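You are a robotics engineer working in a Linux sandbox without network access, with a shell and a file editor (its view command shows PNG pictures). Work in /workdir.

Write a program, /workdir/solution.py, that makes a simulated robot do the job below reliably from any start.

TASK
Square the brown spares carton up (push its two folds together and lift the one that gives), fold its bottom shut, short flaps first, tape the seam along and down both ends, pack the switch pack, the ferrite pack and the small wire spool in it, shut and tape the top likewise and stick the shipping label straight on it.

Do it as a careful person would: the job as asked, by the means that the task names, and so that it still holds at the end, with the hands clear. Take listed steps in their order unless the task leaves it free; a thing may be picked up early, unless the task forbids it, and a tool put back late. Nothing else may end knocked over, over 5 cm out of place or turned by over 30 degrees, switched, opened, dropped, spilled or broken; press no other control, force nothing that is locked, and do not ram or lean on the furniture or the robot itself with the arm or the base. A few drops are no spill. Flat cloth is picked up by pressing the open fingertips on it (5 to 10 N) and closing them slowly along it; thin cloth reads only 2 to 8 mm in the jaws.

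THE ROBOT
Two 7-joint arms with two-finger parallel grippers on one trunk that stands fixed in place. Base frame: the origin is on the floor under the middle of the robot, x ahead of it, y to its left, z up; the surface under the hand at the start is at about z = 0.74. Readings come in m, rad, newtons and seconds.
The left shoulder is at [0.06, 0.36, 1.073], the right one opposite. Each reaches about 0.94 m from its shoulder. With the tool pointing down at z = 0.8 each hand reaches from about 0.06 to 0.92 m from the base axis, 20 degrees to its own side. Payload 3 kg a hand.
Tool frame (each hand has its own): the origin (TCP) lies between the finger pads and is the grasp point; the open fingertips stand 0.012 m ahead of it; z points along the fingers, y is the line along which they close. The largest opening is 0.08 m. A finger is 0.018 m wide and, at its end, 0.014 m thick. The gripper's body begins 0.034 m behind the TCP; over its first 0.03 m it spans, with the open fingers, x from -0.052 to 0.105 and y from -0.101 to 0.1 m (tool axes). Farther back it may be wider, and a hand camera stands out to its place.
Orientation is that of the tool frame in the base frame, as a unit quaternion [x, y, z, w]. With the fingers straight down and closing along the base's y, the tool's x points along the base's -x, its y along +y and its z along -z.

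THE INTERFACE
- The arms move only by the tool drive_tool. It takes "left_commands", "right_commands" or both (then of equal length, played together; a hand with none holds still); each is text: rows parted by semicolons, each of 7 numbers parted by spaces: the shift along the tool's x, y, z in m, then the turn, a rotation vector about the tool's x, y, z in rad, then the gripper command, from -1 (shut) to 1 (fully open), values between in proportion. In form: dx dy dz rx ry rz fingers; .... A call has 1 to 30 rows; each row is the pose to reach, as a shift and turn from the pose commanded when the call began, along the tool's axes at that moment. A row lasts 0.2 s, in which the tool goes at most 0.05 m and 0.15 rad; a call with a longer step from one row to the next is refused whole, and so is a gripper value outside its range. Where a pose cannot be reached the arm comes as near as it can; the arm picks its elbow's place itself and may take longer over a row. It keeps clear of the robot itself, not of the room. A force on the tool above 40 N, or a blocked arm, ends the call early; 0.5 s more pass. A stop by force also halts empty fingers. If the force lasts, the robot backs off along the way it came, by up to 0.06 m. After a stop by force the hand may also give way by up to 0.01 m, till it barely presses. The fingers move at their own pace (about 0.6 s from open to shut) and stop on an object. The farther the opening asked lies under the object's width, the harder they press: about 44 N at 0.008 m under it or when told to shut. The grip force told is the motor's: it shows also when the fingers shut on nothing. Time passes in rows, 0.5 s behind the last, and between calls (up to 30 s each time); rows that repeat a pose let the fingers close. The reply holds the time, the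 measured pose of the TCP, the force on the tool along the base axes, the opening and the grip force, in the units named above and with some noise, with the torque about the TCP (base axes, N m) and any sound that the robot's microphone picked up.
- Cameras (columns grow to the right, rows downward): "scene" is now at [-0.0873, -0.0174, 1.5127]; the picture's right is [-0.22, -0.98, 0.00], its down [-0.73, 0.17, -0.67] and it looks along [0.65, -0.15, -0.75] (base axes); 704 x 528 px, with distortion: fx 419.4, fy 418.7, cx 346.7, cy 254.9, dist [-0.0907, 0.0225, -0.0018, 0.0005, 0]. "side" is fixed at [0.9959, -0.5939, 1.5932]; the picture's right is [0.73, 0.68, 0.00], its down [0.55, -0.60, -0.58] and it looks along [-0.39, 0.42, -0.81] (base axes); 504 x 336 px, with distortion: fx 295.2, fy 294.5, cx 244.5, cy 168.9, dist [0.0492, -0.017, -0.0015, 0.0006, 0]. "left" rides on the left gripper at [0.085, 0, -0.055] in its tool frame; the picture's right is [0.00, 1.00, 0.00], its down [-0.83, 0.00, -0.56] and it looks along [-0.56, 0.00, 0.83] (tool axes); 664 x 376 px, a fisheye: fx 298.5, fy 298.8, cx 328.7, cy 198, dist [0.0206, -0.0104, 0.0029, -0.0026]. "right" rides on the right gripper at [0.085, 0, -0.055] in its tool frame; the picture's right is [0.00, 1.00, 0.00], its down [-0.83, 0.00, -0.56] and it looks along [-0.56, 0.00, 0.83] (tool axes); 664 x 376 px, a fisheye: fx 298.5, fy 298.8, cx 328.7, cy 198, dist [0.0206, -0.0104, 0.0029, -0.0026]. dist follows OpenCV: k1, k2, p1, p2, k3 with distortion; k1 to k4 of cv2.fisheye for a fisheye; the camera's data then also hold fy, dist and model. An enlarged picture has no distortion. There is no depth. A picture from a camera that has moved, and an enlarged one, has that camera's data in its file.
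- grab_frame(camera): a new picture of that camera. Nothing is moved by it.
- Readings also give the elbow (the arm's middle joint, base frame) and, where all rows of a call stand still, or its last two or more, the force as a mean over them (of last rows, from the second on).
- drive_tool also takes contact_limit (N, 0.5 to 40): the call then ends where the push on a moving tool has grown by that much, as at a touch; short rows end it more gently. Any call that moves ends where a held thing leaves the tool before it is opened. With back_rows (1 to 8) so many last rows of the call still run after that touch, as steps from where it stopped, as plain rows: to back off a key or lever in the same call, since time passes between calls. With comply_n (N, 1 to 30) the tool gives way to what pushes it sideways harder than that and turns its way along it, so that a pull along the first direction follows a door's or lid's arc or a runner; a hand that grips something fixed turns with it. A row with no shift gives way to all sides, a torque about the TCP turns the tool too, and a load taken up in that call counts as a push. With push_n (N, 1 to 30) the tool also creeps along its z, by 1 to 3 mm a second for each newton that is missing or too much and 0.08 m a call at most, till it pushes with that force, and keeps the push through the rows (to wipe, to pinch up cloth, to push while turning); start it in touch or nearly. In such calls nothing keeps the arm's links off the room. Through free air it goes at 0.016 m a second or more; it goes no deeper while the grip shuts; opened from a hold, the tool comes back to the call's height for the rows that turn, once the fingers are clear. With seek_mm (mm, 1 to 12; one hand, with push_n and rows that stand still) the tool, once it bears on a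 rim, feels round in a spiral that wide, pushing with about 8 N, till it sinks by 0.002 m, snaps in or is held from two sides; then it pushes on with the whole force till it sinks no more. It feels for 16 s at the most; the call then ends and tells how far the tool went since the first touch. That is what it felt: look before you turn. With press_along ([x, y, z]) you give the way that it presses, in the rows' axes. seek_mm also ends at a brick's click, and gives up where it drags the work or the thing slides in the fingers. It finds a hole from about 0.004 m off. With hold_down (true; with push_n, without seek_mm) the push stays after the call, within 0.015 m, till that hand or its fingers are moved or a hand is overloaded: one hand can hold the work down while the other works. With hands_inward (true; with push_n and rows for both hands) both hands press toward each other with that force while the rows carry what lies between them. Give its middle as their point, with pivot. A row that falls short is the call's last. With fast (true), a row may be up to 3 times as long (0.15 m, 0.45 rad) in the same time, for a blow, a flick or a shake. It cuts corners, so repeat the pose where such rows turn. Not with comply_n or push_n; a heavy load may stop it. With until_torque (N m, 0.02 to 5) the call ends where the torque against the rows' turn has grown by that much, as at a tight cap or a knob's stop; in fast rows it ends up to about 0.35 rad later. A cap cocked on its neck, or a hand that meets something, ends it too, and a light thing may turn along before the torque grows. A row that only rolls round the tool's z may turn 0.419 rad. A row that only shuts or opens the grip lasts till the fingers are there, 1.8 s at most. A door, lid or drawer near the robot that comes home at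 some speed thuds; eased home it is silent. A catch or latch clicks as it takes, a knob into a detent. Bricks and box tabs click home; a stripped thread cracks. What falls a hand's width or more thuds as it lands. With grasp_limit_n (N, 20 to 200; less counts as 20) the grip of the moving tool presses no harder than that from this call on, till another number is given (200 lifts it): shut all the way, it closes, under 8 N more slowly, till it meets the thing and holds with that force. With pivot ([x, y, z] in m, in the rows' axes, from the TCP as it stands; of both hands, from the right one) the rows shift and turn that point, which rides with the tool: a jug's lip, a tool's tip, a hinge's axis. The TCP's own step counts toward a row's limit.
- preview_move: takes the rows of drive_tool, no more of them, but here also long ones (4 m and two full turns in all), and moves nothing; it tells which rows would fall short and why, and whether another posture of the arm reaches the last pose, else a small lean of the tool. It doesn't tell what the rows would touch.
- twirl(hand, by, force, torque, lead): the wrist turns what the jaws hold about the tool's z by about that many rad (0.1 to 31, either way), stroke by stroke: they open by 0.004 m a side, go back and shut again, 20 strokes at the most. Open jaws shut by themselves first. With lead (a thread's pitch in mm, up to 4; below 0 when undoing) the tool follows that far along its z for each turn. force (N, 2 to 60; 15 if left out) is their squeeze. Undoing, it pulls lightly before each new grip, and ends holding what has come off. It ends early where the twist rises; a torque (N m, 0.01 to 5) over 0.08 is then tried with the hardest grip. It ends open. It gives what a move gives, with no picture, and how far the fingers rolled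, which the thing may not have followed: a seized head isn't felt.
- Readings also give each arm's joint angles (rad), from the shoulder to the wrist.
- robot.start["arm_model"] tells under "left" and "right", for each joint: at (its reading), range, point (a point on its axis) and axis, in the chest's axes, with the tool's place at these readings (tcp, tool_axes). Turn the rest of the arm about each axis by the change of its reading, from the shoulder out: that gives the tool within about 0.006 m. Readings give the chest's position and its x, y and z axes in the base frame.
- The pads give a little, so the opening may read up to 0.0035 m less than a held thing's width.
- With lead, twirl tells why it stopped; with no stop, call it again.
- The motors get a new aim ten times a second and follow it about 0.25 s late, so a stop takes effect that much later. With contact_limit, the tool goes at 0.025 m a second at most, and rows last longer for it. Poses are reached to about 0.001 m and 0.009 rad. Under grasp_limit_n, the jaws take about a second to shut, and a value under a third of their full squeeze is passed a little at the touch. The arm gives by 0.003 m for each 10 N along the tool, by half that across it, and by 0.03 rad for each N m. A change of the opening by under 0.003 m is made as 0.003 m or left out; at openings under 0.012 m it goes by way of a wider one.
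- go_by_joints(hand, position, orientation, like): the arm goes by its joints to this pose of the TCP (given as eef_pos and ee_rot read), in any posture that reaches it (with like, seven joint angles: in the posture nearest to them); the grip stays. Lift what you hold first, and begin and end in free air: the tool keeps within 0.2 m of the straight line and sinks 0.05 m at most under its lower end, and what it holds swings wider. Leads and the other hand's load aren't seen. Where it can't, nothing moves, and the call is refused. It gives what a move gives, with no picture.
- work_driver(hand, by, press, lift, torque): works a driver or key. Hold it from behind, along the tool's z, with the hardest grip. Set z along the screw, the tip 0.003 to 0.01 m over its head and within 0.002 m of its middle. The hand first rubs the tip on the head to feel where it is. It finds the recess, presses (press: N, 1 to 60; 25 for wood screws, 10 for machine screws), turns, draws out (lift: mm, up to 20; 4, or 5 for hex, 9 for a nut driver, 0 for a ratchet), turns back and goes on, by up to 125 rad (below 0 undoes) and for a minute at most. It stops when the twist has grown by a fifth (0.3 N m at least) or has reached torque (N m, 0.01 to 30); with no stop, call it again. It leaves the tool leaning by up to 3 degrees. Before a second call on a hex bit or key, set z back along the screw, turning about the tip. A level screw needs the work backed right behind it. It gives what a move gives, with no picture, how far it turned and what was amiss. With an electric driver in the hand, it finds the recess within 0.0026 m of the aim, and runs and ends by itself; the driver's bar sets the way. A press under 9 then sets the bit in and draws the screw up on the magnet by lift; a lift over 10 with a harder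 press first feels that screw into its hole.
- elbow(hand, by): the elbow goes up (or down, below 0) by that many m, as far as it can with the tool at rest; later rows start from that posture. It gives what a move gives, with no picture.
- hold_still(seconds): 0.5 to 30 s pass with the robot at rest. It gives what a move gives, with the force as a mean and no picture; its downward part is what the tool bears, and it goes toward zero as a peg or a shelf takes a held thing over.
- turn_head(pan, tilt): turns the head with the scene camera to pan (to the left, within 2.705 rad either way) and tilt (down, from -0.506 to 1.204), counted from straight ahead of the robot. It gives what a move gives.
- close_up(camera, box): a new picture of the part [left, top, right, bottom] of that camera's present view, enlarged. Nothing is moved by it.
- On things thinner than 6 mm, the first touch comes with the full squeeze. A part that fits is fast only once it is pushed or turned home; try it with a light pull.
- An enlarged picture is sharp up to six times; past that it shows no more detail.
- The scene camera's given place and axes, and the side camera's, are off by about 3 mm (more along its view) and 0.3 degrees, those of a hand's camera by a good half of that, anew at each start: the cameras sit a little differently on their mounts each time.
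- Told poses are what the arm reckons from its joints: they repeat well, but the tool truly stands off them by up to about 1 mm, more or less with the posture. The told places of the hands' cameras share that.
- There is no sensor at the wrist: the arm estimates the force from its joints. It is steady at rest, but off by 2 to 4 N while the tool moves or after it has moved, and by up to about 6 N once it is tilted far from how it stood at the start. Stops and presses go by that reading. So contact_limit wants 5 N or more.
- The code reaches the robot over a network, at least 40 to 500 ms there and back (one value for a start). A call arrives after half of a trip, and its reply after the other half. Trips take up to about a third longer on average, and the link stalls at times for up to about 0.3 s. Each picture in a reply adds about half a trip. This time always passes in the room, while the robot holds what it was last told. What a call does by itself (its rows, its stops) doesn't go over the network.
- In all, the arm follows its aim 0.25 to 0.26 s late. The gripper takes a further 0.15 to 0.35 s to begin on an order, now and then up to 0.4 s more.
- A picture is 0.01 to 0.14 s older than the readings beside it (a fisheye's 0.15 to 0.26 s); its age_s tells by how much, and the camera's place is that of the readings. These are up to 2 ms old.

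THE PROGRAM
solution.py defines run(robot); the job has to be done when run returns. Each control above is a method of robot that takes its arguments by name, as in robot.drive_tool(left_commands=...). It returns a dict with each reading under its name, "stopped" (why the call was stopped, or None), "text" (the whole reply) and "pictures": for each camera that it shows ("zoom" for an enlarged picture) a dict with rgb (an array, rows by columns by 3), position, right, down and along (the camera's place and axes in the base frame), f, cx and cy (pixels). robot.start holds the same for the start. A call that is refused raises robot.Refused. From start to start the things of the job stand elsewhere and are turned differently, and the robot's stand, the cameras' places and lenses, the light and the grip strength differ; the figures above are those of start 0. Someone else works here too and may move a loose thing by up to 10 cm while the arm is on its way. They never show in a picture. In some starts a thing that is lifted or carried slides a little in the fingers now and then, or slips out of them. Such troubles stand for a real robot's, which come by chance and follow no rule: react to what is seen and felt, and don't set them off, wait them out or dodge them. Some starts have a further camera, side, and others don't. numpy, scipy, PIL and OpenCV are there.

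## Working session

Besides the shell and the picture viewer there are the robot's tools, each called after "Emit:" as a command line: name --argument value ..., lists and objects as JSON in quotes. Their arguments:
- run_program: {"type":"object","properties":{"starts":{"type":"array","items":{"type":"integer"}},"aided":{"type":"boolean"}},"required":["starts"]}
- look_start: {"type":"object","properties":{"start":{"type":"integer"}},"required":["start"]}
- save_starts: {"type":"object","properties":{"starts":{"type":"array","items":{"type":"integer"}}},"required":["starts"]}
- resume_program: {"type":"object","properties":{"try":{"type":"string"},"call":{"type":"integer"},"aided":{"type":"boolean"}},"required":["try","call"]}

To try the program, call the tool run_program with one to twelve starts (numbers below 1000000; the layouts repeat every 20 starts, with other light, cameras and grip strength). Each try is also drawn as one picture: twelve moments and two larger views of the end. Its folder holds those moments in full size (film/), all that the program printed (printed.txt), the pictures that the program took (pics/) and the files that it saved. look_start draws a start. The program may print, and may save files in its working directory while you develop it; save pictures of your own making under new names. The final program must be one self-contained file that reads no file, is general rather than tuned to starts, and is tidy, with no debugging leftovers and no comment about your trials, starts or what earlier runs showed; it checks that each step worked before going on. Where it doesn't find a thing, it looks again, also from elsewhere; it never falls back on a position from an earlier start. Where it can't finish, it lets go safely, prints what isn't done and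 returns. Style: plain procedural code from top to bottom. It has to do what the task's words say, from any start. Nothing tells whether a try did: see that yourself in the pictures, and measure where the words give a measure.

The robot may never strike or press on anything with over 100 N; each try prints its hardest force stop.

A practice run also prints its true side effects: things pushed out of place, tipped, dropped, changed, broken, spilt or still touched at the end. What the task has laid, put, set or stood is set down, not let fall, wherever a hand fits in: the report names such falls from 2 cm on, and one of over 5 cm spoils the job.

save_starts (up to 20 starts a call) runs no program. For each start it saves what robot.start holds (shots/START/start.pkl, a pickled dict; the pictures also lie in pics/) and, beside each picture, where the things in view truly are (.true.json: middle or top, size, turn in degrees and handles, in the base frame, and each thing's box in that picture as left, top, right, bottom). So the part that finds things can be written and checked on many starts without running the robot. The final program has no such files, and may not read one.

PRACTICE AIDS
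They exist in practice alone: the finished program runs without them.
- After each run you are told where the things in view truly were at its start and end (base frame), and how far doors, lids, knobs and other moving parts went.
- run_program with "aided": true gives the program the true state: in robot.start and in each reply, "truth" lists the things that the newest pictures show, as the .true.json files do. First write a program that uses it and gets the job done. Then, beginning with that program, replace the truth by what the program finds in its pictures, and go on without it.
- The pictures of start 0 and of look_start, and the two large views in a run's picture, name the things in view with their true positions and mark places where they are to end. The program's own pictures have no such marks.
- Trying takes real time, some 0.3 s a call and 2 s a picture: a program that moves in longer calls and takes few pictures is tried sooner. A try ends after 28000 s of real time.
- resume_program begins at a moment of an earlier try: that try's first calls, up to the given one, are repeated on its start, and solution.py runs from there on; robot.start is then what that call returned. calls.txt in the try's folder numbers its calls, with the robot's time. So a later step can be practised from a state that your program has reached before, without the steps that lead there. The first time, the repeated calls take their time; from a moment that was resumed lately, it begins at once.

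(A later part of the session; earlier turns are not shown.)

```bash
cd /workdir; cat dev/p1_motion.py
```

```text
"""Sets up, tapes, packs, closes and labels the brown spares carton with two arms."""
import itertools

import cv2
import numpy as np
from scipy.optimize import least_squares
from scipy.spatial.transform import Rotation

X, Y, Z = np.eye(3)
HANDS = ('left', 'right')
SIDE = {'left': 1, 'right': -1}
OTHER = {'left': 'right', 'right': 'left'}
TABLE = 0.74

# The carton, from hinge to hinge; its rim stands high while it rests on its top flaps.
HALF_LENGTH, HALF_WIDTH, FLAP, SKIN = 0.1117, 0.0767, 0.075, 0.00175
HIGH_RIM, LOW_RIM, TALL = 0.167, 0.091, 0.169

state = {}  # the robot, its last reply, and what each hand was last told
room = {}   # where the things of the job were last seen
lies = {}   # and in which of their forms they lay
box = {}    # the carton's foot point, axes (x along the seam) and rim height


# ---------------------------------------------------------------- geometry

def vec(*values):
    return np.array(values, float)


def unit(v):
    return np.asarray(v, float) / np.linalg.norm(v)


def rot(axis, degrees):
    return Rotation.from_rotvec(unit(axis) * np.radians(degrees)).as_matrix()


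def sincos(degrees):
    return np.sin(np.radians(degrees)), np.cos(np.radians(degrees))


def bearing(v):
    return np.degrees(np.arctan2(v[1], v[0]))


def wrap(angle, period=360):
    return (angle + period / 2) % period - period / 2


def tool(fingers, closing):
    z = unit(fingers)
    y = unit(closing - z * (closing @ z))
    return np.stack([np.cross(y, z), y, z], 1)


def lean(camera_side, degrees=0, toward=None):
    """Fingers down with the camera on the given side; the wrist then leans toward a level direction."""
    toward = camera_side if toward is None else toward
    return rot(np.cross(Z, toward), degrees) @ tool(-Z, np.cross(-Z, camera_side))


def turn_between(a, b):
    return cv2.Rodrigues(a.T @ b)[0].ravel()


def mix(a, b, share):
    return a[0] + (b[0] - a[0]) * share, a[1] @ cv2.Rodrigues(turn_between(a[1], b[1]) * share)[0]


def shifted(pose, by):
    return pose[0] + by, pose[1]


def up(pose, by):
    return shifted(pose, by * Z)


def back(pose, by):
    return shifted(pose, -by * pose[1][:, 2])


def on_box(*point):
    return box['foot'] + box['axes'] @ vec(*point)


def placed(pose):
    return on_box(*pose[0]), box['axes'] @ pose[1]


# ---------------------------------------------------------------- moving the hands

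def check(holds, trouble):
    if not holds:
        raise RuntimeError(trouble)


def call(name, **arguments):
    try:
        reply = getattr(state['robot'], name)(**arguments)
    except state['robot'].Refused as refusal:
        raise RuntimeError('a move was refused (%s)' % refusal)
    if 'left_eef_pos' in reply:
        state['reply'] = reply
    return reply


def reading(hand, name):
    return np.array(state['reply'][hand + '_' + name])


def pose_of(hand):
    return reading(hand, 'eef_pos'), Rotation.from_quat(reading(hand, 'ee_rot')).as_matrix()


def force(hand):
    return reading(hand, 'ft_force')


def aim(hand):
    return state['aim'][hand]


def play(paths, grips=None, slack=0.008, **options):
    """Drives the hands through their poses, one row a pose."""
    state['grip'].update(grips or {})
    count = max(len(path) for path in paths.values())
    for first in range(0, count, 30):
        commands, ends = {}, {}
        for hand, path in paths.items():
            rows = (path + path[-1:] * count)[first:min(count, first + 30)]
            origin, axes = aim(hand)
            commands[hand + '_commands'] = ';'.join(
                ' '.join('%.5f' % v for v in [*axes.T @ (p - origin), *turn_between(axes, r), state['grip'][hand]])
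                for p, r in rows)
            ends[hand] = rows[-1]
        reply = call('drive_tool', **commands, **options)
        state['aim'].update(ends)
        state['heard'] += ''.join(line for line in reply['text'].split('\n') if 'heard' in line)
        missed = max(np.linalg.norm(aim(hand)[0] - pose_of(hand)[0]) for hand in paths)
        if reply['stopped'] or ('out of reach' in reply['text'] and missed > slack):
            state['aim'].update({hand: pose_of(hand) for hand in HANDS})
            if reply['stopped'] and 'contact_limit' in options and 'left the tool' not in reply['stopped']:
                return reply
            raise RuntimeError('a move ended early (%s)' % (reply['stopped'] or 'out of reach'))
    for hand in paths:
        (point, axes), free = pose_of(hand), np.linalg.norm(force(hand)) < 5.5
        if free and np.linalg.norm(turn_between(aim(hand)[1], axes)) > 0.03:
            state['aim'][hand] = point, axes
        elif 'push_n' in options or (free and np.linalg.norm(aim(hand)[0] - point) > 0.0025):
            state['aim'][hand] = point, aim(hand)[1]
    return reply


def legs(goals, step, turn):
    """The hands' ways with equally many poses each, and the number of steps that each leg takes."""
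    count = max(len(way) for way in goals.values())
    ways = {hand: way + way[-1:] * (count - len(way)) for hand, way in goals.items()}
    steps = [max(max(np.linalg.norm(way[i + 1][0] - way[i][0]) / step,
                     np.linalg.norm(turn_between(way[i][1], way[i + 1][1])) / turn, 1e-6) for way in ways.values())
             for i in range(count - 1)]
    return ways, np.array(steps)


def go(goals, grips=None, step=0.045, **options):
    """Moves the hands together through their lists of poses, easing in and out."""
    ways, steps = legs({hand: [aim(hand)] + way for hand, way in goals.items()}, step, 0.14 * min(1, step / 0.02) ** 0.5)
    ends = np.r_[0, np.cumsum(steps)]
    pace = [0.5] + [1.0] * max(0, int(np.ceil(ends[-1] - 1.2))) + [0.5, 0.2]
    marks = np.cumsum(pace) / sum(pace) * ends[-1]
    leg = np.clip(np.searchsorted(ends, marks) - 1, 0, len(steps) - 1)
    return play({hand: [mix(way[i], way[i + 1], (mark - ends[i]) / steps[i]) for i, mark in zip(leg, marks)]
                 for hand, way in ways.items()}, grips, **options)


def move(hand, *poses, grip=None, **options):
    return go({hand: list(poses)}, None if grip is None else {hand: grip}, **options)


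def set_grips(grips, **options):
    return play({hand: [aim(hand)] * 2 for hand in grips}, grips, **options)


def downward(hand):
    return [float(v) for v in aim(hand)[1].T @ -Z]


def bear_down(hand, newtons):
    """The hand presses down where it is, and keeps pressing till it is next moved."""
    play({hand: [aim(hand)] * 8}, push_n=newtons, press_along=downward(hand), hold_down=True)


def come_to(hand, pose):
    """Goes the last bit of the way to a thing gently; nothing may be met on it."""
    move(hand, pose, contact_limit=12)
    check(np.linalg.norm(pose_of(hand)[0] - pose[0]) < 0.005, 'the %s hand has met something' % hand)


def take_hold(hand, name, least, most, newtons=200):
    set_grips({hand: -1}, grasp_limit_n=newtons)
    check(least < reading(hand, 'width') < most, 'the %s is not in the jaws' % name)
    state['held'] = {hand: (name, aim(hand))}


def release(hand, opening):
    state['held'].pop(hand, None)
    set_grips({hand: opening})


# ---------------------------------------------------------------- choosing the arms' postures

# Each link's length, offset and twist (modified Denavit-Hartenberg), and its shape as rods with a radius.
LINKS = [(0, 0.333, 0), (0, 0, -1), (0, 0.316, 1), (0.0825, 0, 1), (-0.0825, 0.384, -1), (0, 0, 1), (0.088, 0, 1)]
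SENSE = {'left': vec(-1, 1, -1, -1, -1, -1, -1), 'right': vec(1, 1, 1, -1, 1, -1, 1)}
RODS = [(0, (0, 0, -.2), (0, 0, -.05), .075), (1, (0, 0, -.06), (0, 0, .06), .075),
        (2, (0, 0, -.22), (0, 0, -.07), .06), (3, (0, 0, -.06), (0, 0, .06), .06), (4, (0, 0, -.31), (0, 0, -.21), .06),
        (4, (0, .08, -.2), (0, .08, -.06), .028), (4, (0, .04, 0), (0, .08, 0), .048), (5, (0, 0, -.03), (0, 0, .012), .048),
        (6, (0, 0, -.04), (0, 0, .07), .044), (7, (0, -.08, -.07), (0, .08, -.07), .028),
        (7, (-.036, 0, -.068), (.094, 0, -.07), .018)]
BALLS = np.array([(link, *p, radius) for link, a, b, radius in RODS
                  for p in np.linspace(a, b, 2 + int(np.linalg.norm(np.subtract(a, b)) / 0.04))])


def link_frames(hand, angles):
    """The frames of the seven links and of the tool, for each row of joint angles."""
    angles = angles * SENSE[hand] + vec(0, 0, 0, 0, 0, np.pi, -SIDE[hand] * np.pi / 4)
    frame, frames = np.eye(4), []
    frame[:3, 3] = 0.06, 0.36 * SIDE[hand], 0.74
    for (length, offset, twist), angle in zip(LINKS, angles.T):
        c, s, level = np.cos(angle), np.sin(angle), 1 - abs(twist)
        link = np.zeros((len(angle), 4, 4))
        link[:, 0, 0], link[:, 0, 1], link[:, 1, 0], link[:, 1, 1] = c, -s, s * level, c * level
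        link[:, 2, 0], link[:, 2, 1] = s * twist, c * twist
        link[:, :3, 2], link[:, :, 3] = (0, -twist, level), (length, -offset * twist, offset * level, 1)
        frame = frame @ link
        frames.append(frame)
    flange = np.eye(4)
    flange[:3, :3], flange[2, 3] = rot(Z, -135 * SIDE[hand]), 0.207
    return np.stack(frames + [frame @ flange], 1)


def reach(hand, angles, pose, rounds):
    """Takes each posture to the pose by the least joint motion, as the arm does; also gives the miss."""
    for _ in range(rounds):
        frames = link_frames(hand, angles)
        tcp = frames[:, 7, :3, 3]
        miss = np.c_[pose[0] - tcp, Rotation.from_matrix(pose[1] @ frames[:, 7, :3, :3].transpose(0, 2, 1)).as_rotvec()]
        axes = frames[:, :7, :3, 2] * SENSE[hand][:, None]
        gain = np.concatenate([np.cross(axes, tcp[:, None] - frames[:, :7, :3, 3]), axes], 2)
        change = (gain @ np.linalg.solve(gain.transpose(0, 2, 1) @ gain + 1e-4 * np.eye(6), miss[..., None]))[..., 0]
        angles = angles + change * np.minimum(1, 0.4 / (abs(change).max(1, keepdims=True) + 1e-9))
    return angles, np.linalg.norm(miss[:, :3], axis=1)


def arm_balls(hand, angles):
    frames = link_frames(hand, angles)[:, BALLS[:, 0].astype(int)]
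    return (frames[..., :3, :3] @ BALLS[:, 1:4, None])[..., 0] + frames[..., :3, 3]


def room_gap(points):
    """How far the points lie from the things on the table, the carton and the instruction board."""
    local = (points - box['foot']) @ box['axes']
    carton = np.linalg.norm(np.maximum(abs(local) - vec(0.12, 0.12, box['top']), 0), axis=-1)
    board = (room['back'] - points[..., 0]) * 0.94 + (points[..., 2] - TABLE) * 0.34
    return np.minimum(np.minimum(points[..., 2] - TABLE - 0.05, carton), np.maximum(board, points[..., 2] - TABLE - 0.27))


def lack(value, wanted):
    return (np.maximum(0, wanted - value) / wanted) ** 2


def follow(hand, angles, way):
    """Follows the way from each posture; gives the postures on it and a cost for all that gets tight."""
    limits = state['limits']
    trail, cost = [], np.zeros((5, len(angles)))
    for pose in way:
        before = angles
        angles, miss = reach(hand, angles, pose, 3)
        margin = np.minimum(angles - limits[:, 0], limits[:, 1] - angles).min(1)
        links = abs(BALLS[:, 0] - 3.5) < 2
        gap = (room_gap(arm_balls(hand, angles)[:, links]) - BALLS[links, 4]).min(1)
        cost = np.maximum(cost, [lack(margin, 0.3) + 4 * lack(margin, 0.15), lack(gap, 0.04), lack(0.9 - abs(angles - before).max(1), 0.6),
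                                 np.minimum(miss / 0.002, 10) ** 2, 0.3 * lack(angles[:, 5] + 0.5, 0.8) + lack(angles[:, 3] - 0.47, 0.5)])
        trail.append(angles)
    return np.array(trail), cost.sum(0)


def postures(hand, pose):
    """The arm's different postures that reach the pose."""
    seeds = np.array([(-0.8 * roll, 0.2, roll, 2.2, twist, 0.9, spin)
                      for roll in np.linspace(-1.8, 1.8, 10) for twist in (-1.3, 0, 1.3) for spin in (-2.6, -0.8, 1.0)])
    angles, miss = reach(hand, seeds, pose, 25)
    limits, found = state['limits'], []
    angles[:, 6] = wrap(angles[:, 6] - limits[6].mean(), 2 * np.pi) + limits[6].mean()
    for q in angles[(miss < 0.001) & (np.minimum(angles - limits[:, 0], limits[:, 1] - angles).min(1) > 0.1)]:
        if all(abs(q - other).max() > 0.15 for other in found):
            found.append(q)
    return np.array(found).reshape(-1, 7)


def dense(goals):
    ways, steps = legs(goals, 0.05, 0.2)
    return {hand: way[:1] + [mix(a, b, share) for a, b, n in zip(way, way[1:], np.ceil(steps).astype(int))
                             for share in np.arange(1, n + 1) / n] for hand, way in ways.items()}


def aloft(pose):
    """The pose raised so that the whole hand clears the carton."""
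    low = min((pose[1] @ vec(*p))[2] for p in [(0, 0, .012), (.11, 0, -.055), (-.052, 0, -.05), (0, .1, -.034), (0, -.1, -.034)])
    return up(pose, max(0, TABLE + max(box['top'], 0.1) + 0.02 - low - pose[0][2]))


def parked(hand, axes):
    return vec(0.45, 0.3 * SIDE[hand], 1.17), axes


def lookout(hand, *point):
    """A pose from which the hand's camera looks in on the carton, drawn toward the shoulder where that is far."""
    point, axes = placed((vec(*point), lean(SIDE[hand] * Y)))
    away = point - vec(0.06, 0.36 * SIDE[hand], point[2])
    return point - unit(away) * max(0, np.linalg.norm(away) - 0.68), axes


def crossing(hand, start, goal, paired):
    """The way over the top; hands that go together turn while they are well apart."""
    start, goal = aloft(start), aloft(goal)
    apart = [shifted(pose, max(0, 0.17 - SIDE[hand] * (pose[0] - box['foot'])[1]) * SIDE[hand] * Y) for pose in (start, goal)]
    return [start] + (apart if paired else []) + [goal]


def plan(goals, alone=False):
    """The least cost of following the ways, and for each hand the posture to begin from (None: as it stands)."""
    work, options = dense(goals), {}
    for hand in HANDS:
        now = reading(hand, 'joint angles')[None]
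        if hand not in goals:
            options[hand] = [(0, None, now)]
            continue
        entry, rest = work[hand][0], parked(hand, work[hand][0][1])
        options[hand] = []
        for angles, start in ((now, aim(hand)), (postures(hand, rest), rest)):
            if len(angles):
                lead = dense({hand: [start] + crossing(hand, start, entry, len(goals) > 1) + [entry]})[hand]
                trail, cost = follow(hand, angles, lead + work[hand])
                cost += 0.02 * abs(trail[-1, :, 2]) + (0 if angles is now else 0.1)
                options[hand] += [(cost[i], None if angles is now else angles[i], trail[-len(work[hand]):, i])
                                  for i in np.argsort(cost)[:10]]
    balls = {hand: [arm_balls(hand, trail[::2]) for _, _, trail in options[hand]] for hand in HANDS}
    best = (np.inf, {})
    for (left, a), (right, b) in itertools.product(*(zip(options[hand], balls[hand]) for hand in HANDS)):
        if left[0] + right[0] < best[0]:
            gaps = np.linalg.norm(a[:, :, None] - b[:, None], axis=-1) - BALLS[:, 4] - BALLS[:, 4, None]
            cost = left[0] + right[0] + (0 if alone else 2 * lack(gaps.min(), 0.05))
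            if cost < best[0]:
                best = cost, {'left': left[1], 'right': right[1]}
    return best


def easiest(goals_for, choices):
    """The first choice whose ways the arms follow with ease, or else the best of them."""
    costs = {}
    for choice in choices:
        costs[choice] = plan(goals_for(*choice))[0]
        if costs[choice] < 0.5:
            break
    return min(costs, key=costs.get)


def by_joints(hand, pose, like):
    call('go_by_joints', hand=hand, position=[float(v) for v in pose[0]], like=[float(v) for v in like],
         orientation=[float(v) for v in Rotation.from_matrix(pose[1]).as_quat()])
    state['aim'][hand] = pose


def rise(hands):
    """Takes the hands straight up till they clear the carton, and on toward their own sides."""
    go({hand: [aloft(aim(hand)), mix(aloft(aim(hand)), parked(hand, aim(hand)[1]), 0.7)] for hand in hands}, slack=0.1)


def bring(goals, grips=None):
    """Brings the hands over the top to the first pose of their ways, in postures that suit the whole ways."""
    starts = plan(goals)[1]
    changed = [hand for hand in goals if starts[hand] is not None]
    if changed:
        rise(changed)
    for hand in changed:
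        by_joints(hand, parked(hand, goals[hand][0][1]), starts[hand])
    go({hand: crossing(hand, aim(hand), way[0], len(goals) > 1) + way[:1] for hand, way in goals.items()}, grips, slack=0.03)


def clear_away(*hands):
    """Takes free hands up and out to their sides, where they hide and hinder nothing."""
    for hand in hands:
        aside = vec(0.4, 0.6 * SIDE[hand], 1.15), lean(-X)
        if np.linalg.norm(aim(hand)[0] - aside[0]) > 0.02:
            rise([hand])
            by_joints(hand, aside, [-0.6, -0.45, 0.0, 2.32, 0.0, 1.27, -0.6])
```

```bash
cd /workdir; cat dev/p2_vision.py
```

```text
# ---------------------------------------------------------------- seeing
#
# A thing is a set of slabs (a centre and three half edges each) that follow from its values: x, y, turn, and
# for the carton its shear and flap angles. It is found by laying its outline on the colour edges in pictures.

BROWN, ORANGE, RED = vec(1, 0, -1), vec(0.7, -0.7, 0), vec(0.7, -1.4, 0.7)
BLUE, WHITE = vec(-1, 0, 1), vec(0.4, 0.4, 0.4)


def pixels(picture, points):
    """The columns and rows in which the points show; far outside for points out of view."""
    x, y, z = np.moveaxis((points - picture['position']) @ np.array([picture[k] for k in ('right', 'down', 'along')]).T, -1, 0)
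    off = np.hypot(x, y) + 1e-9
    angle, k = np.arctan2(off, z), picture['dist']
    if picture['model'] == 'fisheye':
        scale = angle * np.polyval([*k[::-1], 1], angle ** 2) / off
        x, y, shown = x * scale, y * scale, angle < 1.08
    else:
        x, y, shown = x / z, y / z, angle < 1
        r2 = x * x + y * y
        scale = np.polyval([k[4], k[1], k[0], 1], r2)
        x, y = x * scale + 2 * k[2] * x * y + k[3] * (r2 + 2 * x * x), y * scale + k[2] * (r2 + 2 * y * y) + 2 * k[3] * x * y
    return np.float32(np.where(shown, [picture['cx'] + picture['f'] * x, picture['cy'] + picture['fy'] * y], -9999))


def picture_of(camera):
    """A new picture, with the logarithm of its colours."""
    picture = call('grab_frame', camera=camera)['pictures'][camera]
    return dict(picture, name=camera, log=np.log(cv2.GaussianBlur(picture['rgb'].astype(np.float32), (0, 0), 0.7) + 8))


def pictures_of(*cameras):
    """New pictures whose colours are NaN where an arm is in the way."""
    pictures = [picture_of(camera) for camera in cameras]
    for picture in pictures:
        for hand in set(HANDS) - {picture['name']}:
            centres = arm_balls(hand, reading(hand, 'joint angles')[None])[0]
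            sizes = picture['f'] * BALLS[:, 4] / np.linalg.norm(centres - picture['position'], axis=1)
            for (column, row), size in zip(pixels(picture, centres).T, sizes):
                cv2.circle(picture['log'], (int(column), int(row)), int(size), [np.nan] * 3, -1)
    return pictures


def tint_at(picture, colour, points):
    """How strongly the picture shows the colour at the points; NaN where it does not show them."""
    return cv2.remap(picture['log'] @ np.float32(colour), *pixels(picture, points), cv2.INTER_LINEAR, borderValue=np.nan)


def block(centre, size, turn=0):
    return [centre, *(rot(Z, turn) * size / 2).T]


def disc(centre, radius, height):
    return [block(centre, vec(2 * radius * 0.99, 2 * radius * 0.2, height), turn) for turn in np.arange(0, 180, 22.5)]


def on_table(slabs, values):
    slabs = np.array(slabs) @ rot(Z, values[2]).T
    slabs[:, 0] += (values[0], values[1], TABLE)
    return slabs


def carton_slabs(shear, upper, lower):
    """The carton about the middle of its walls; upper holds the angles of the near, far, left and right flap."""
    s, c = sincos(shear)
    slabs = []
    for (across, along, out, half), angle in zip([(-0.11 * X, 0.075 * vec(c, s, 0), vec(-s, c, 0), 0.042),
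                                                  (0.11 * X, 0.075 * vec(c, s, 0), vec(s, -c, 0), 0.042),
                                                  (0.075 * vec(c, s, 0), 0.11 * X, Y, 0.0455),
                                                  (-0.075 * vec(c, s, 0), 0.11 * X, -Y, 0.0455)], upper):
        middle = across + SKIN * out
        slabs.append([middle, along, SKIN * out, half * Z])
        for end, (sf, cf) in ((Z, sincos(angle)), (-Z, sincos(lower))):
            tip = (cf * end - sf * out) * FLAP / 2
            slabs.append([middle + half * end + tip, along * 0.985, SKIN * (cf * out + sf * end), tip])
    return np.array(slabs)


def lying_carton(values):
    s, c = sincos(values[3])
    slabs = carton_slabs(values[3], [0] * 4, 0) @ np.array([-Y, Z, -X])
    slabs[:, 0] += (0, -0.075 * c, 0.075 * s + 2 * SKIN)
    return on_table(slabs, values)


def standing_carton(values):
    slabs = carton_slabs(values[3], values[4:], 0 if box['rim'] == HIGH_RIM else 90)
    slabs[:, 0, 2] += box['rim'] - 0.0455
    return on_table(slabs, values)


def edge_marks(slabs):
    """Places along all edges: the slab's number, the edge's axis, and the shares of the slab's four vectors."""
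    marks = []
    for number, axis in itertools.product(range(len(slabs)), range(3)):
        count = int(np.linalg.norm(slabs[number, 1 + axis]) / 0.004)
        for share, a, b in itertools.product((2 * np.arange(count) + 1) / max(count, 1) - 1, (-1, 1), (-1, 1)):
            marks.append((number, axis, 1, *np.roll((share, a, b), axis)))
    marks = np.array(marks)
    return marks[:, 0].astype(int), marks[:, 1].astype(int), marks[:, 2:]


def rigid(slabs, colour, plain=(), **facts):
    """A form in which a thing may lie; its plain slabs hide others and show no edge of their own."""
    return dict(facts, shape=lambda values: on_table([*slabs, *plain], values), colour=colour, marks=edge_marks(np.array(slabs)))


def pack_forms(colour, length, width, height):
    """A pack flat or on its side, showing by its top alone or as a whole."""
    return [rigid([block((size[2] - deep / 2) * Z, vec(*size[:2], deep))], colour, size=size)
            for size in (vec(length, width, height), vec(length, height, width)) for deep in (0.001, size[2])]


def gun_form(roll, pitch, height):
    """The tape gun, rolled about its handle; in its own axes x runs from handle to roller and z away from the plate."""
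    handle = [block(vec(-0.0875, -0.017, 0), size) for size in (vec(0.131, 0.022, 0.024), vec(0.131, 0.012, 0.034))]
    plate = [[vec(0.0125, -0.003, -0.028), vec(0.0525, -0.004, 0), 0.031 * Y, 0.001 * Z],
             [vec(0.08, -0.014, -0.028), vec(0.0375, -0.0365, 0), vec(0.022, -0.003, 0), 0.001 * Z]]
    axes = rot(Y, pitch) @ rot(X, roll)
    slabs = np.array(handle + disc(vec(0.037, 0.009, 0), 0.054, 0.048) + plate) @ axes.T
    slabs[:, 0, 2] += height
    return rigid(slabs[:-2], BROWN, slabs[-2:], roll=roll, axes=axes, height=height)


LYING = dict(shape=lying_carton, colour=BROWN, marks=edge_marks(carton_slabs(90, [0] * 4, 0)))
STANDING = dict(LYING, shape=standing_carton)
FORMS = {'switch pack': pack_forms(WHITE, 0.1, 0.052, 0.034),
         'ferrite pack': pack_forms(BLUE, 0.09, 0.05, 0.032),
         'small wire spool': [rigid(disc(0.031 * Z, 0.027, 0.002), WHITE, size=vec(0.054, 0.054, 0.032)),
                              rigid(np.array(disc(0.027 * Y, 0.023, 0.028)) @ rot(X, 90).T, RED, size=vec(0.054, 0.032, 0.054))],
         'shipping label': [rigid([block(0.075 * Z, vec(0.1, 0.07, 0.001))], WHITE / 2.5)],
         'stuck label': [rigid([block((LOW_RIM + SKIN) * Z, vec(0.1, 0.07, 0.001))], BLUE)],
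         'tape gun': [gun_form(0, 0, 0.029), gun_form(180, -6, 0.028), gun_form(90, -6.8, 0.046), gun_form(-90, -20.8, 0.049)]}
FLAT_GUN = FORMS['tape gun'][0]


def marked(slabs, marks):
    return np.einsum('ij,ijk->ik', marks[2], slabs[marks[0]])


def covered(slabs, eye, points):
    """Whether the lines of sight through the points meet a slab."""
    inverse = np.linalg.inv(slabs[:, 1:])
    origin, ray = (eye - slabs[:, :1]) @ inverse, (points - eye) @ inverse + 1e-12
    a, b = (-1 - origin) / ray, (1 - origin) / ray
    return (np.minimum(a, b).max(2) < np.maximum(a, b).min(2)).any(0)


def outline(slabs, marks, eye):
    """The marks that lie on the thing's outline as seen from the eye: their numbers, places and outward normals."""
    points = marked(slabs, marks)
    normals = np.cross(slabs[marks[0], 1 + marks[1]], points - eye)
    normals /= np.linalg.norm(normals, axis=1, keepdims=True) + 1e-12
    sides = sum(covered(slabs, eye, points + step * normals) * -np.sign(step) for step in (-0.005, -0.0008, 0.0008, 0.007))
    chosen = np.flatnonzero(abs(sides) == 2)
    return chosen, points[chosen], normals[chosen] * np.sign(sides[chosen, None])


def search(form, pictures, guess, span, turns):
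    """The values at which the outline matches best, within span of the guess and at the given turns."""
    step, best = max(0.008, span / 25), (-np.inf, guess)
    shifts = np.array([(x, y, 0) for x, y in itertools.product(np.arange(-span, span + 1e-6, step), repeat=2)])
    for turn in turns:
        values, score = guess + turn * np.eye(len(guess))[2], 0
        for picture in pictures:
            _, points, normals = (a[::1 + len(a) // 60] for a in outline(form['shape'](values), form['marks'], picture['position']))
            inner, outer = (tint_at(picture, form['colour'], points + side * 0.8 * step * normals + shifts[:, None]) for side in (-1, 1))
            score = score + np.nan_to_num(np.interp(inner - outer, [-0.1, 0.3, 1.3, 1.7], [-0.1, 0.3, 0.3, 0.1]), nan=0.05).mean(1)
        if score.max() > best[0]:
            best = score.max(), values + np.r_[shifts[score.argmax(), :2], np.zeros(len(guess) - 2)]
    return best[1]


def fit(form, pictures, guess, spread):
    """Refines the values and the cameras' small offsets; also gives the share of the outline that is matched."""
    shape, colour, marks, count = form['shape'], form['colour'], form['marks'], len(guess)
    doubt = np.r_[spread, np.repeat([0.008 if p['name'] == 'scene' else 0.0018 for p in pictures], 3)]
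    state_of_fit = np.zeros(len(doubt))
    for span in (0.02, 0.014, 0.009, 0.006, 0.004, 0.004):
        values, offsets = guess + (state_of_fit * doubt)[:count], (state_of_fit * doubt)[count:].reshape(-1, 3)
        slabs, rows, misses, shown = shape(values), [], [], 0
        slopes = np.stack([marked(shape(values + 0.01 * d) - slabs, marks) * 100 for d in np.diag(spread)], 1)
        for number, (picture, offset) in enumerate(zip(pictures, offsets)):
            chosen, points, normals = outline(slabs, marks, picture['position'])
            if not len(chosen):
                continue
            steps = np.linspace(-span, span, 41)
            across = (points + offset)[:, None] + steps[:, None] * normals[:, None]
            width = max(span / 6, 0.003 if picture['name'] == 'scene' else 0.001) * normals[:, None]
            drop = tint_at(picture, colour, across - width) - tint_at(picture, colour, across + width)
            shown += np.isfinite(drop[:, 20]).sum()
            drop = np.nan_to_num(drop)
            peak = (np.minimum(drop, 0.35) + 0.2 * drop - 0.1 * (steps / span) ** 2).argmax(1)
            good = (drop[np.arange(len(peak)), peak] > 0.15) & (abs(peak - 20) < 20)
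            row = np.zeros((len(peak), len(doubt)))
            row[:, :count] = np.einsum('ijk,ik->ij', slopes[chosen], normals)
            row[:, count + 3 * number:count + 3 * number + 3] = normals * doubt[count + 3 * number]
            rows.append(row[good])
            misses.append(steps[peak[good]])
        if not rows:
            return guess, 0.0
        rows, misses, change = np.vstack(rows), np.concatenate(misses), 0 * state_of_fit
        for tolerance in span * vec(1, 0.5, 0.3, 0.25, 0.25):
            weighted = rows.T / (1 + ((misses - rows @ change) / tolerance) ** 2) ** 2 / 0.003 ** 2
            change = np.linalg.solve(weighted @ rows + np.eye(len(doubt)), weighted @ misses - state_of_fit)
        state_of_fit = state_of_fit + change
    return guess + (state_of_fit * doubt)[:count], (abs(misses - rows @ change) < 0.002).sum() / max(shown, 20)


def look_for(choices, spread, cameras, span, turns, enough):
    """Fits each pair of a form and a guess, the likeliest first, and searches around them if none fits well enough."""
    state['pictures'] = pictures = pictures_of(*cameras)
    fits = [(*fit(form, pictures, guess, spread[:len(guess)]), form) for form, guess in choices]
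    for form, guess in choices:
        if max(match for _, match, _ in fits) < enough:
            fits.append((*fit(form, pictures, search(form, pictures, guess, span, turns), spread[:len(guess)]), form))
    fits.sort(key=lambda result: result[1] + 0.1 * (result[2] is choices[0][0]))
    trace(pictures, fits)
    return fits[-1]


def face(point):
    ahead = point - vec(-0.1, 0, 1.5)
    call('turn_head', pan=float(np.arctan2(ahead[1], ahead[0])), tilt=float(np.arctan2(-ahead[2], np.hypot(*ahead[:2]))))


def find(name, choices, span, turns):
    """Looks for a thing from the head, then with the hands out of the way, then also from a hand over its place."""
    guess = choices[0][1]
    hand = 'left' if guess[1] > -0.15 else 'right'
    for cameras, least in ((['scene'], 0.8), (['scene'], 0.7), (['scene', hand], 0.55)):
        if hand in cameras:
            bring({hand: [(vec(np.clip(guess[0], 0.4, 0.55), guess[1], 1.1), lean(SIDE[hand] * Y))]}, {hand: 1})
        values, match, form = look_for(choices, vec(0.02, 0.02, 10, 8, 8, 8, 8, 8), cameras, span, turns, 0.88)
        if match > least:
            room[name], lies[name] = values, form
            return
        clear_away(*HANDS)
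        face(vec(*guess[:2], TABLE))
    raise RuntimeError('the %s was not found' % name)


def see_near(name, hand):
    """Looks at a thing from the hand over it; gives how far it lies from where it was thought to."""
    choices = [(form, room[name]) for form in sorted(FORMS[name], key=lambda form: form is not lies[name])]
    values, match, form = look_for(choices, vec(0.02, 0.02, 10), [hand], 0.11, range(-45, 46, 9), 0.66)
    check(match > 0.58, 'the %s is not where it was' % name)
    shift = np.linalg.norm((values - room[name])[:2])
    room[name], lies[name] = values, form
    return shift


def box_values():
    return vec(*box['foot'][:2], bearing(box['axes'][:, 0]), box['shear'], *box['flaps'])


def put_box(values):
    box.update(foot=vec(*values[:2], TABLE), axes=rot(Z, values[2]), shear=values[3])


def see_lying(*shears, from_above=True):
    """Looks at the flat or opened carton; gives how far it lies from where it was thought to."""
    if from_above:
        bring({hand: [lookout(hand, 0, 0.17 * SIDE[hand] - 0.075, 0.26)] for hand in HANDS}, dict.fromkeys(HANDS, 1))
    before = box['foot']
    values, match, _ = look_for([(LYING, np.r_[box_values()[:3], shear]) for shear in shears],
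                                vec(0.02, 0.02, 5, max(shears) / 4), HANDS + ('scene',), 0.14, range(-30, 31, 6), 0.75)
    check(match > 0.5, 'the carton was not seen lying')
    put_box(values)
    return np.linalg.norm(box['foot'] - before)


def see_standing(hands=HANDS, doubt=(3, 10, 10, 10, 10), others=(), **expected):
    """Looks down on the standing carton from its sides and from the head; others are further ways its flaps may stand."""
    box.update(expected)
    if hands:
        bring({hand: [lookout(hand, 0, 0.12 * SIDE[hand], box['rim'] + 0.19)] for hand in hands}, dict.fromkeys(hands, 1))
    choices = [(STANDING, np.r_[box_values()[:4], flaps]) for flaps in (box['flaps'], *others)]
    values, match, _ = look_for(choices, vec(0.02, 0.02, 5, *doubt), (hands or HANDS) + ('scene',), 0.14, range(-30, 31, 10), 0.65)
    check(match > 0.5, 'the carton was not seen standing')
    put_box(values)
    box['flaps'] = values[4:]


def tape_is_whole():
    """Looks in from both ends at the seam and the end walls; all along, the tape shows redder than the card beside it."""
    def views(end):
        return {hand: [placed((vec(0.13 * end * SIDE[hand], 0.03 * SIDE[hand], box['rim'] + 0.07), lean(end * SIDE[hand] * X, 10)))]
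                for hand in HANDS}

    end, = easiest(views, [(-1,), (1,)])
    bring(views(end), dict.fromkeys(HANDS, 1))
    see_standing((), (3, 2, 2, 4, 4), flaps=[90] * 4)
    across = np.outer([-0.04, -0.012, 0.012, 0.04], box['axes'][:, 1] + box['axes'][:, 0] / np.tan(np.radians(box['shear'])))
    path = [(u, SKIN) for u in np.arange(-0.1, 0.11, 0.02)] + [(HALF_LENGTH + SKIN, -down) for down in (0.012, 0.028, 0.047)]
    tints = np.array([tint_at(picture, ORANGE, np.array([on_box(end * SIDE[hand] * u, 0, box['rim'] + z) + across for u, z in path]))
                      for hand, picture in zip(HANDS, state['pictures'])]) @ vec(-0.5, 0.5, 0.5, -0.5)
    note('tape %s' % ' / '.join(' '.join('%.0f' % (100 * v) for v in row) for row in tints), False)
    return not (np.r_[np.fmax(abs(tints[0, :11]), abs(tints[1, 10::-1])), tints[:, 11:13].ravel()] < 0.03).any()


def see_inside(name):
    """Where along the carton the latest pictures show the thing's colour in it, if they do."""
    colour, level, least = {'switch pack': (BLUE, -0.3, 60), 'ferrite pack': (BLUE, 0.3, 40), 'small wire spool': (RED, 0.3, 4)}[name]
    grid = np.stack(np.meshgrid(np.arange(-0.1, 0.101, 0.004), np.arange(-0.064, 0.065, 0.004), [0.04]), -1)[:, :, 0]
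    shown = np.zeros(grid.shape[:2], bool)
    for picture in state['pictures']:
        eye = (picture['position'] - box['foot']) @ box['axes']
        at_rim = grid + (eye - grid) * (LOW_RIM - 0.04) / (eye[2] - 0.04)
        shown |= (tint_at(picture, colour, grid @ box['axes'].T + box['foot']) > level) & (abs(at_rim[..., :2]) < (0.104, 0.07)).all(-1)
    note('inside %s %d' % (name, shown.sum()), False)
    return grid[shown, 0].mean() if shown.sum() >= least else None


def see_handle():
    """The tilt of the gun's handle in the jaws and the depth of its middle, from how wide it shows in the hand's camera."""
    picture = picture_of('right')
    (point, axes), width = pose_of('right'), 0.022 if reading('right', 'width') < 0.028 else 0.034
    eye = (picture['position'] - point) @ axes
    middles, steps = np.array([(x, 0, -0.022) for x in np.arange(0.012, 0.07, 0.002)]), np.arange(0, 0.05, 0.0001)[:, None]
    spans = sum(np.cumprod(tint_at(picture, RED, (middles[:, None] + steps * way) @ axes.T + point) > 0.2, 1).sum(1) * 0.0001
                for way in (Y, -Y))
    check(spans.min() > 0.01, 'the gun does not sit in the jaws')
    slope, depth = np.polyfit(*(eye + (middles - eye) * width / spans[:, None]).T[::2], 1)
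    return -np.degrees(np.arctan(slope)), depth + 0.0235 - width / 2
```

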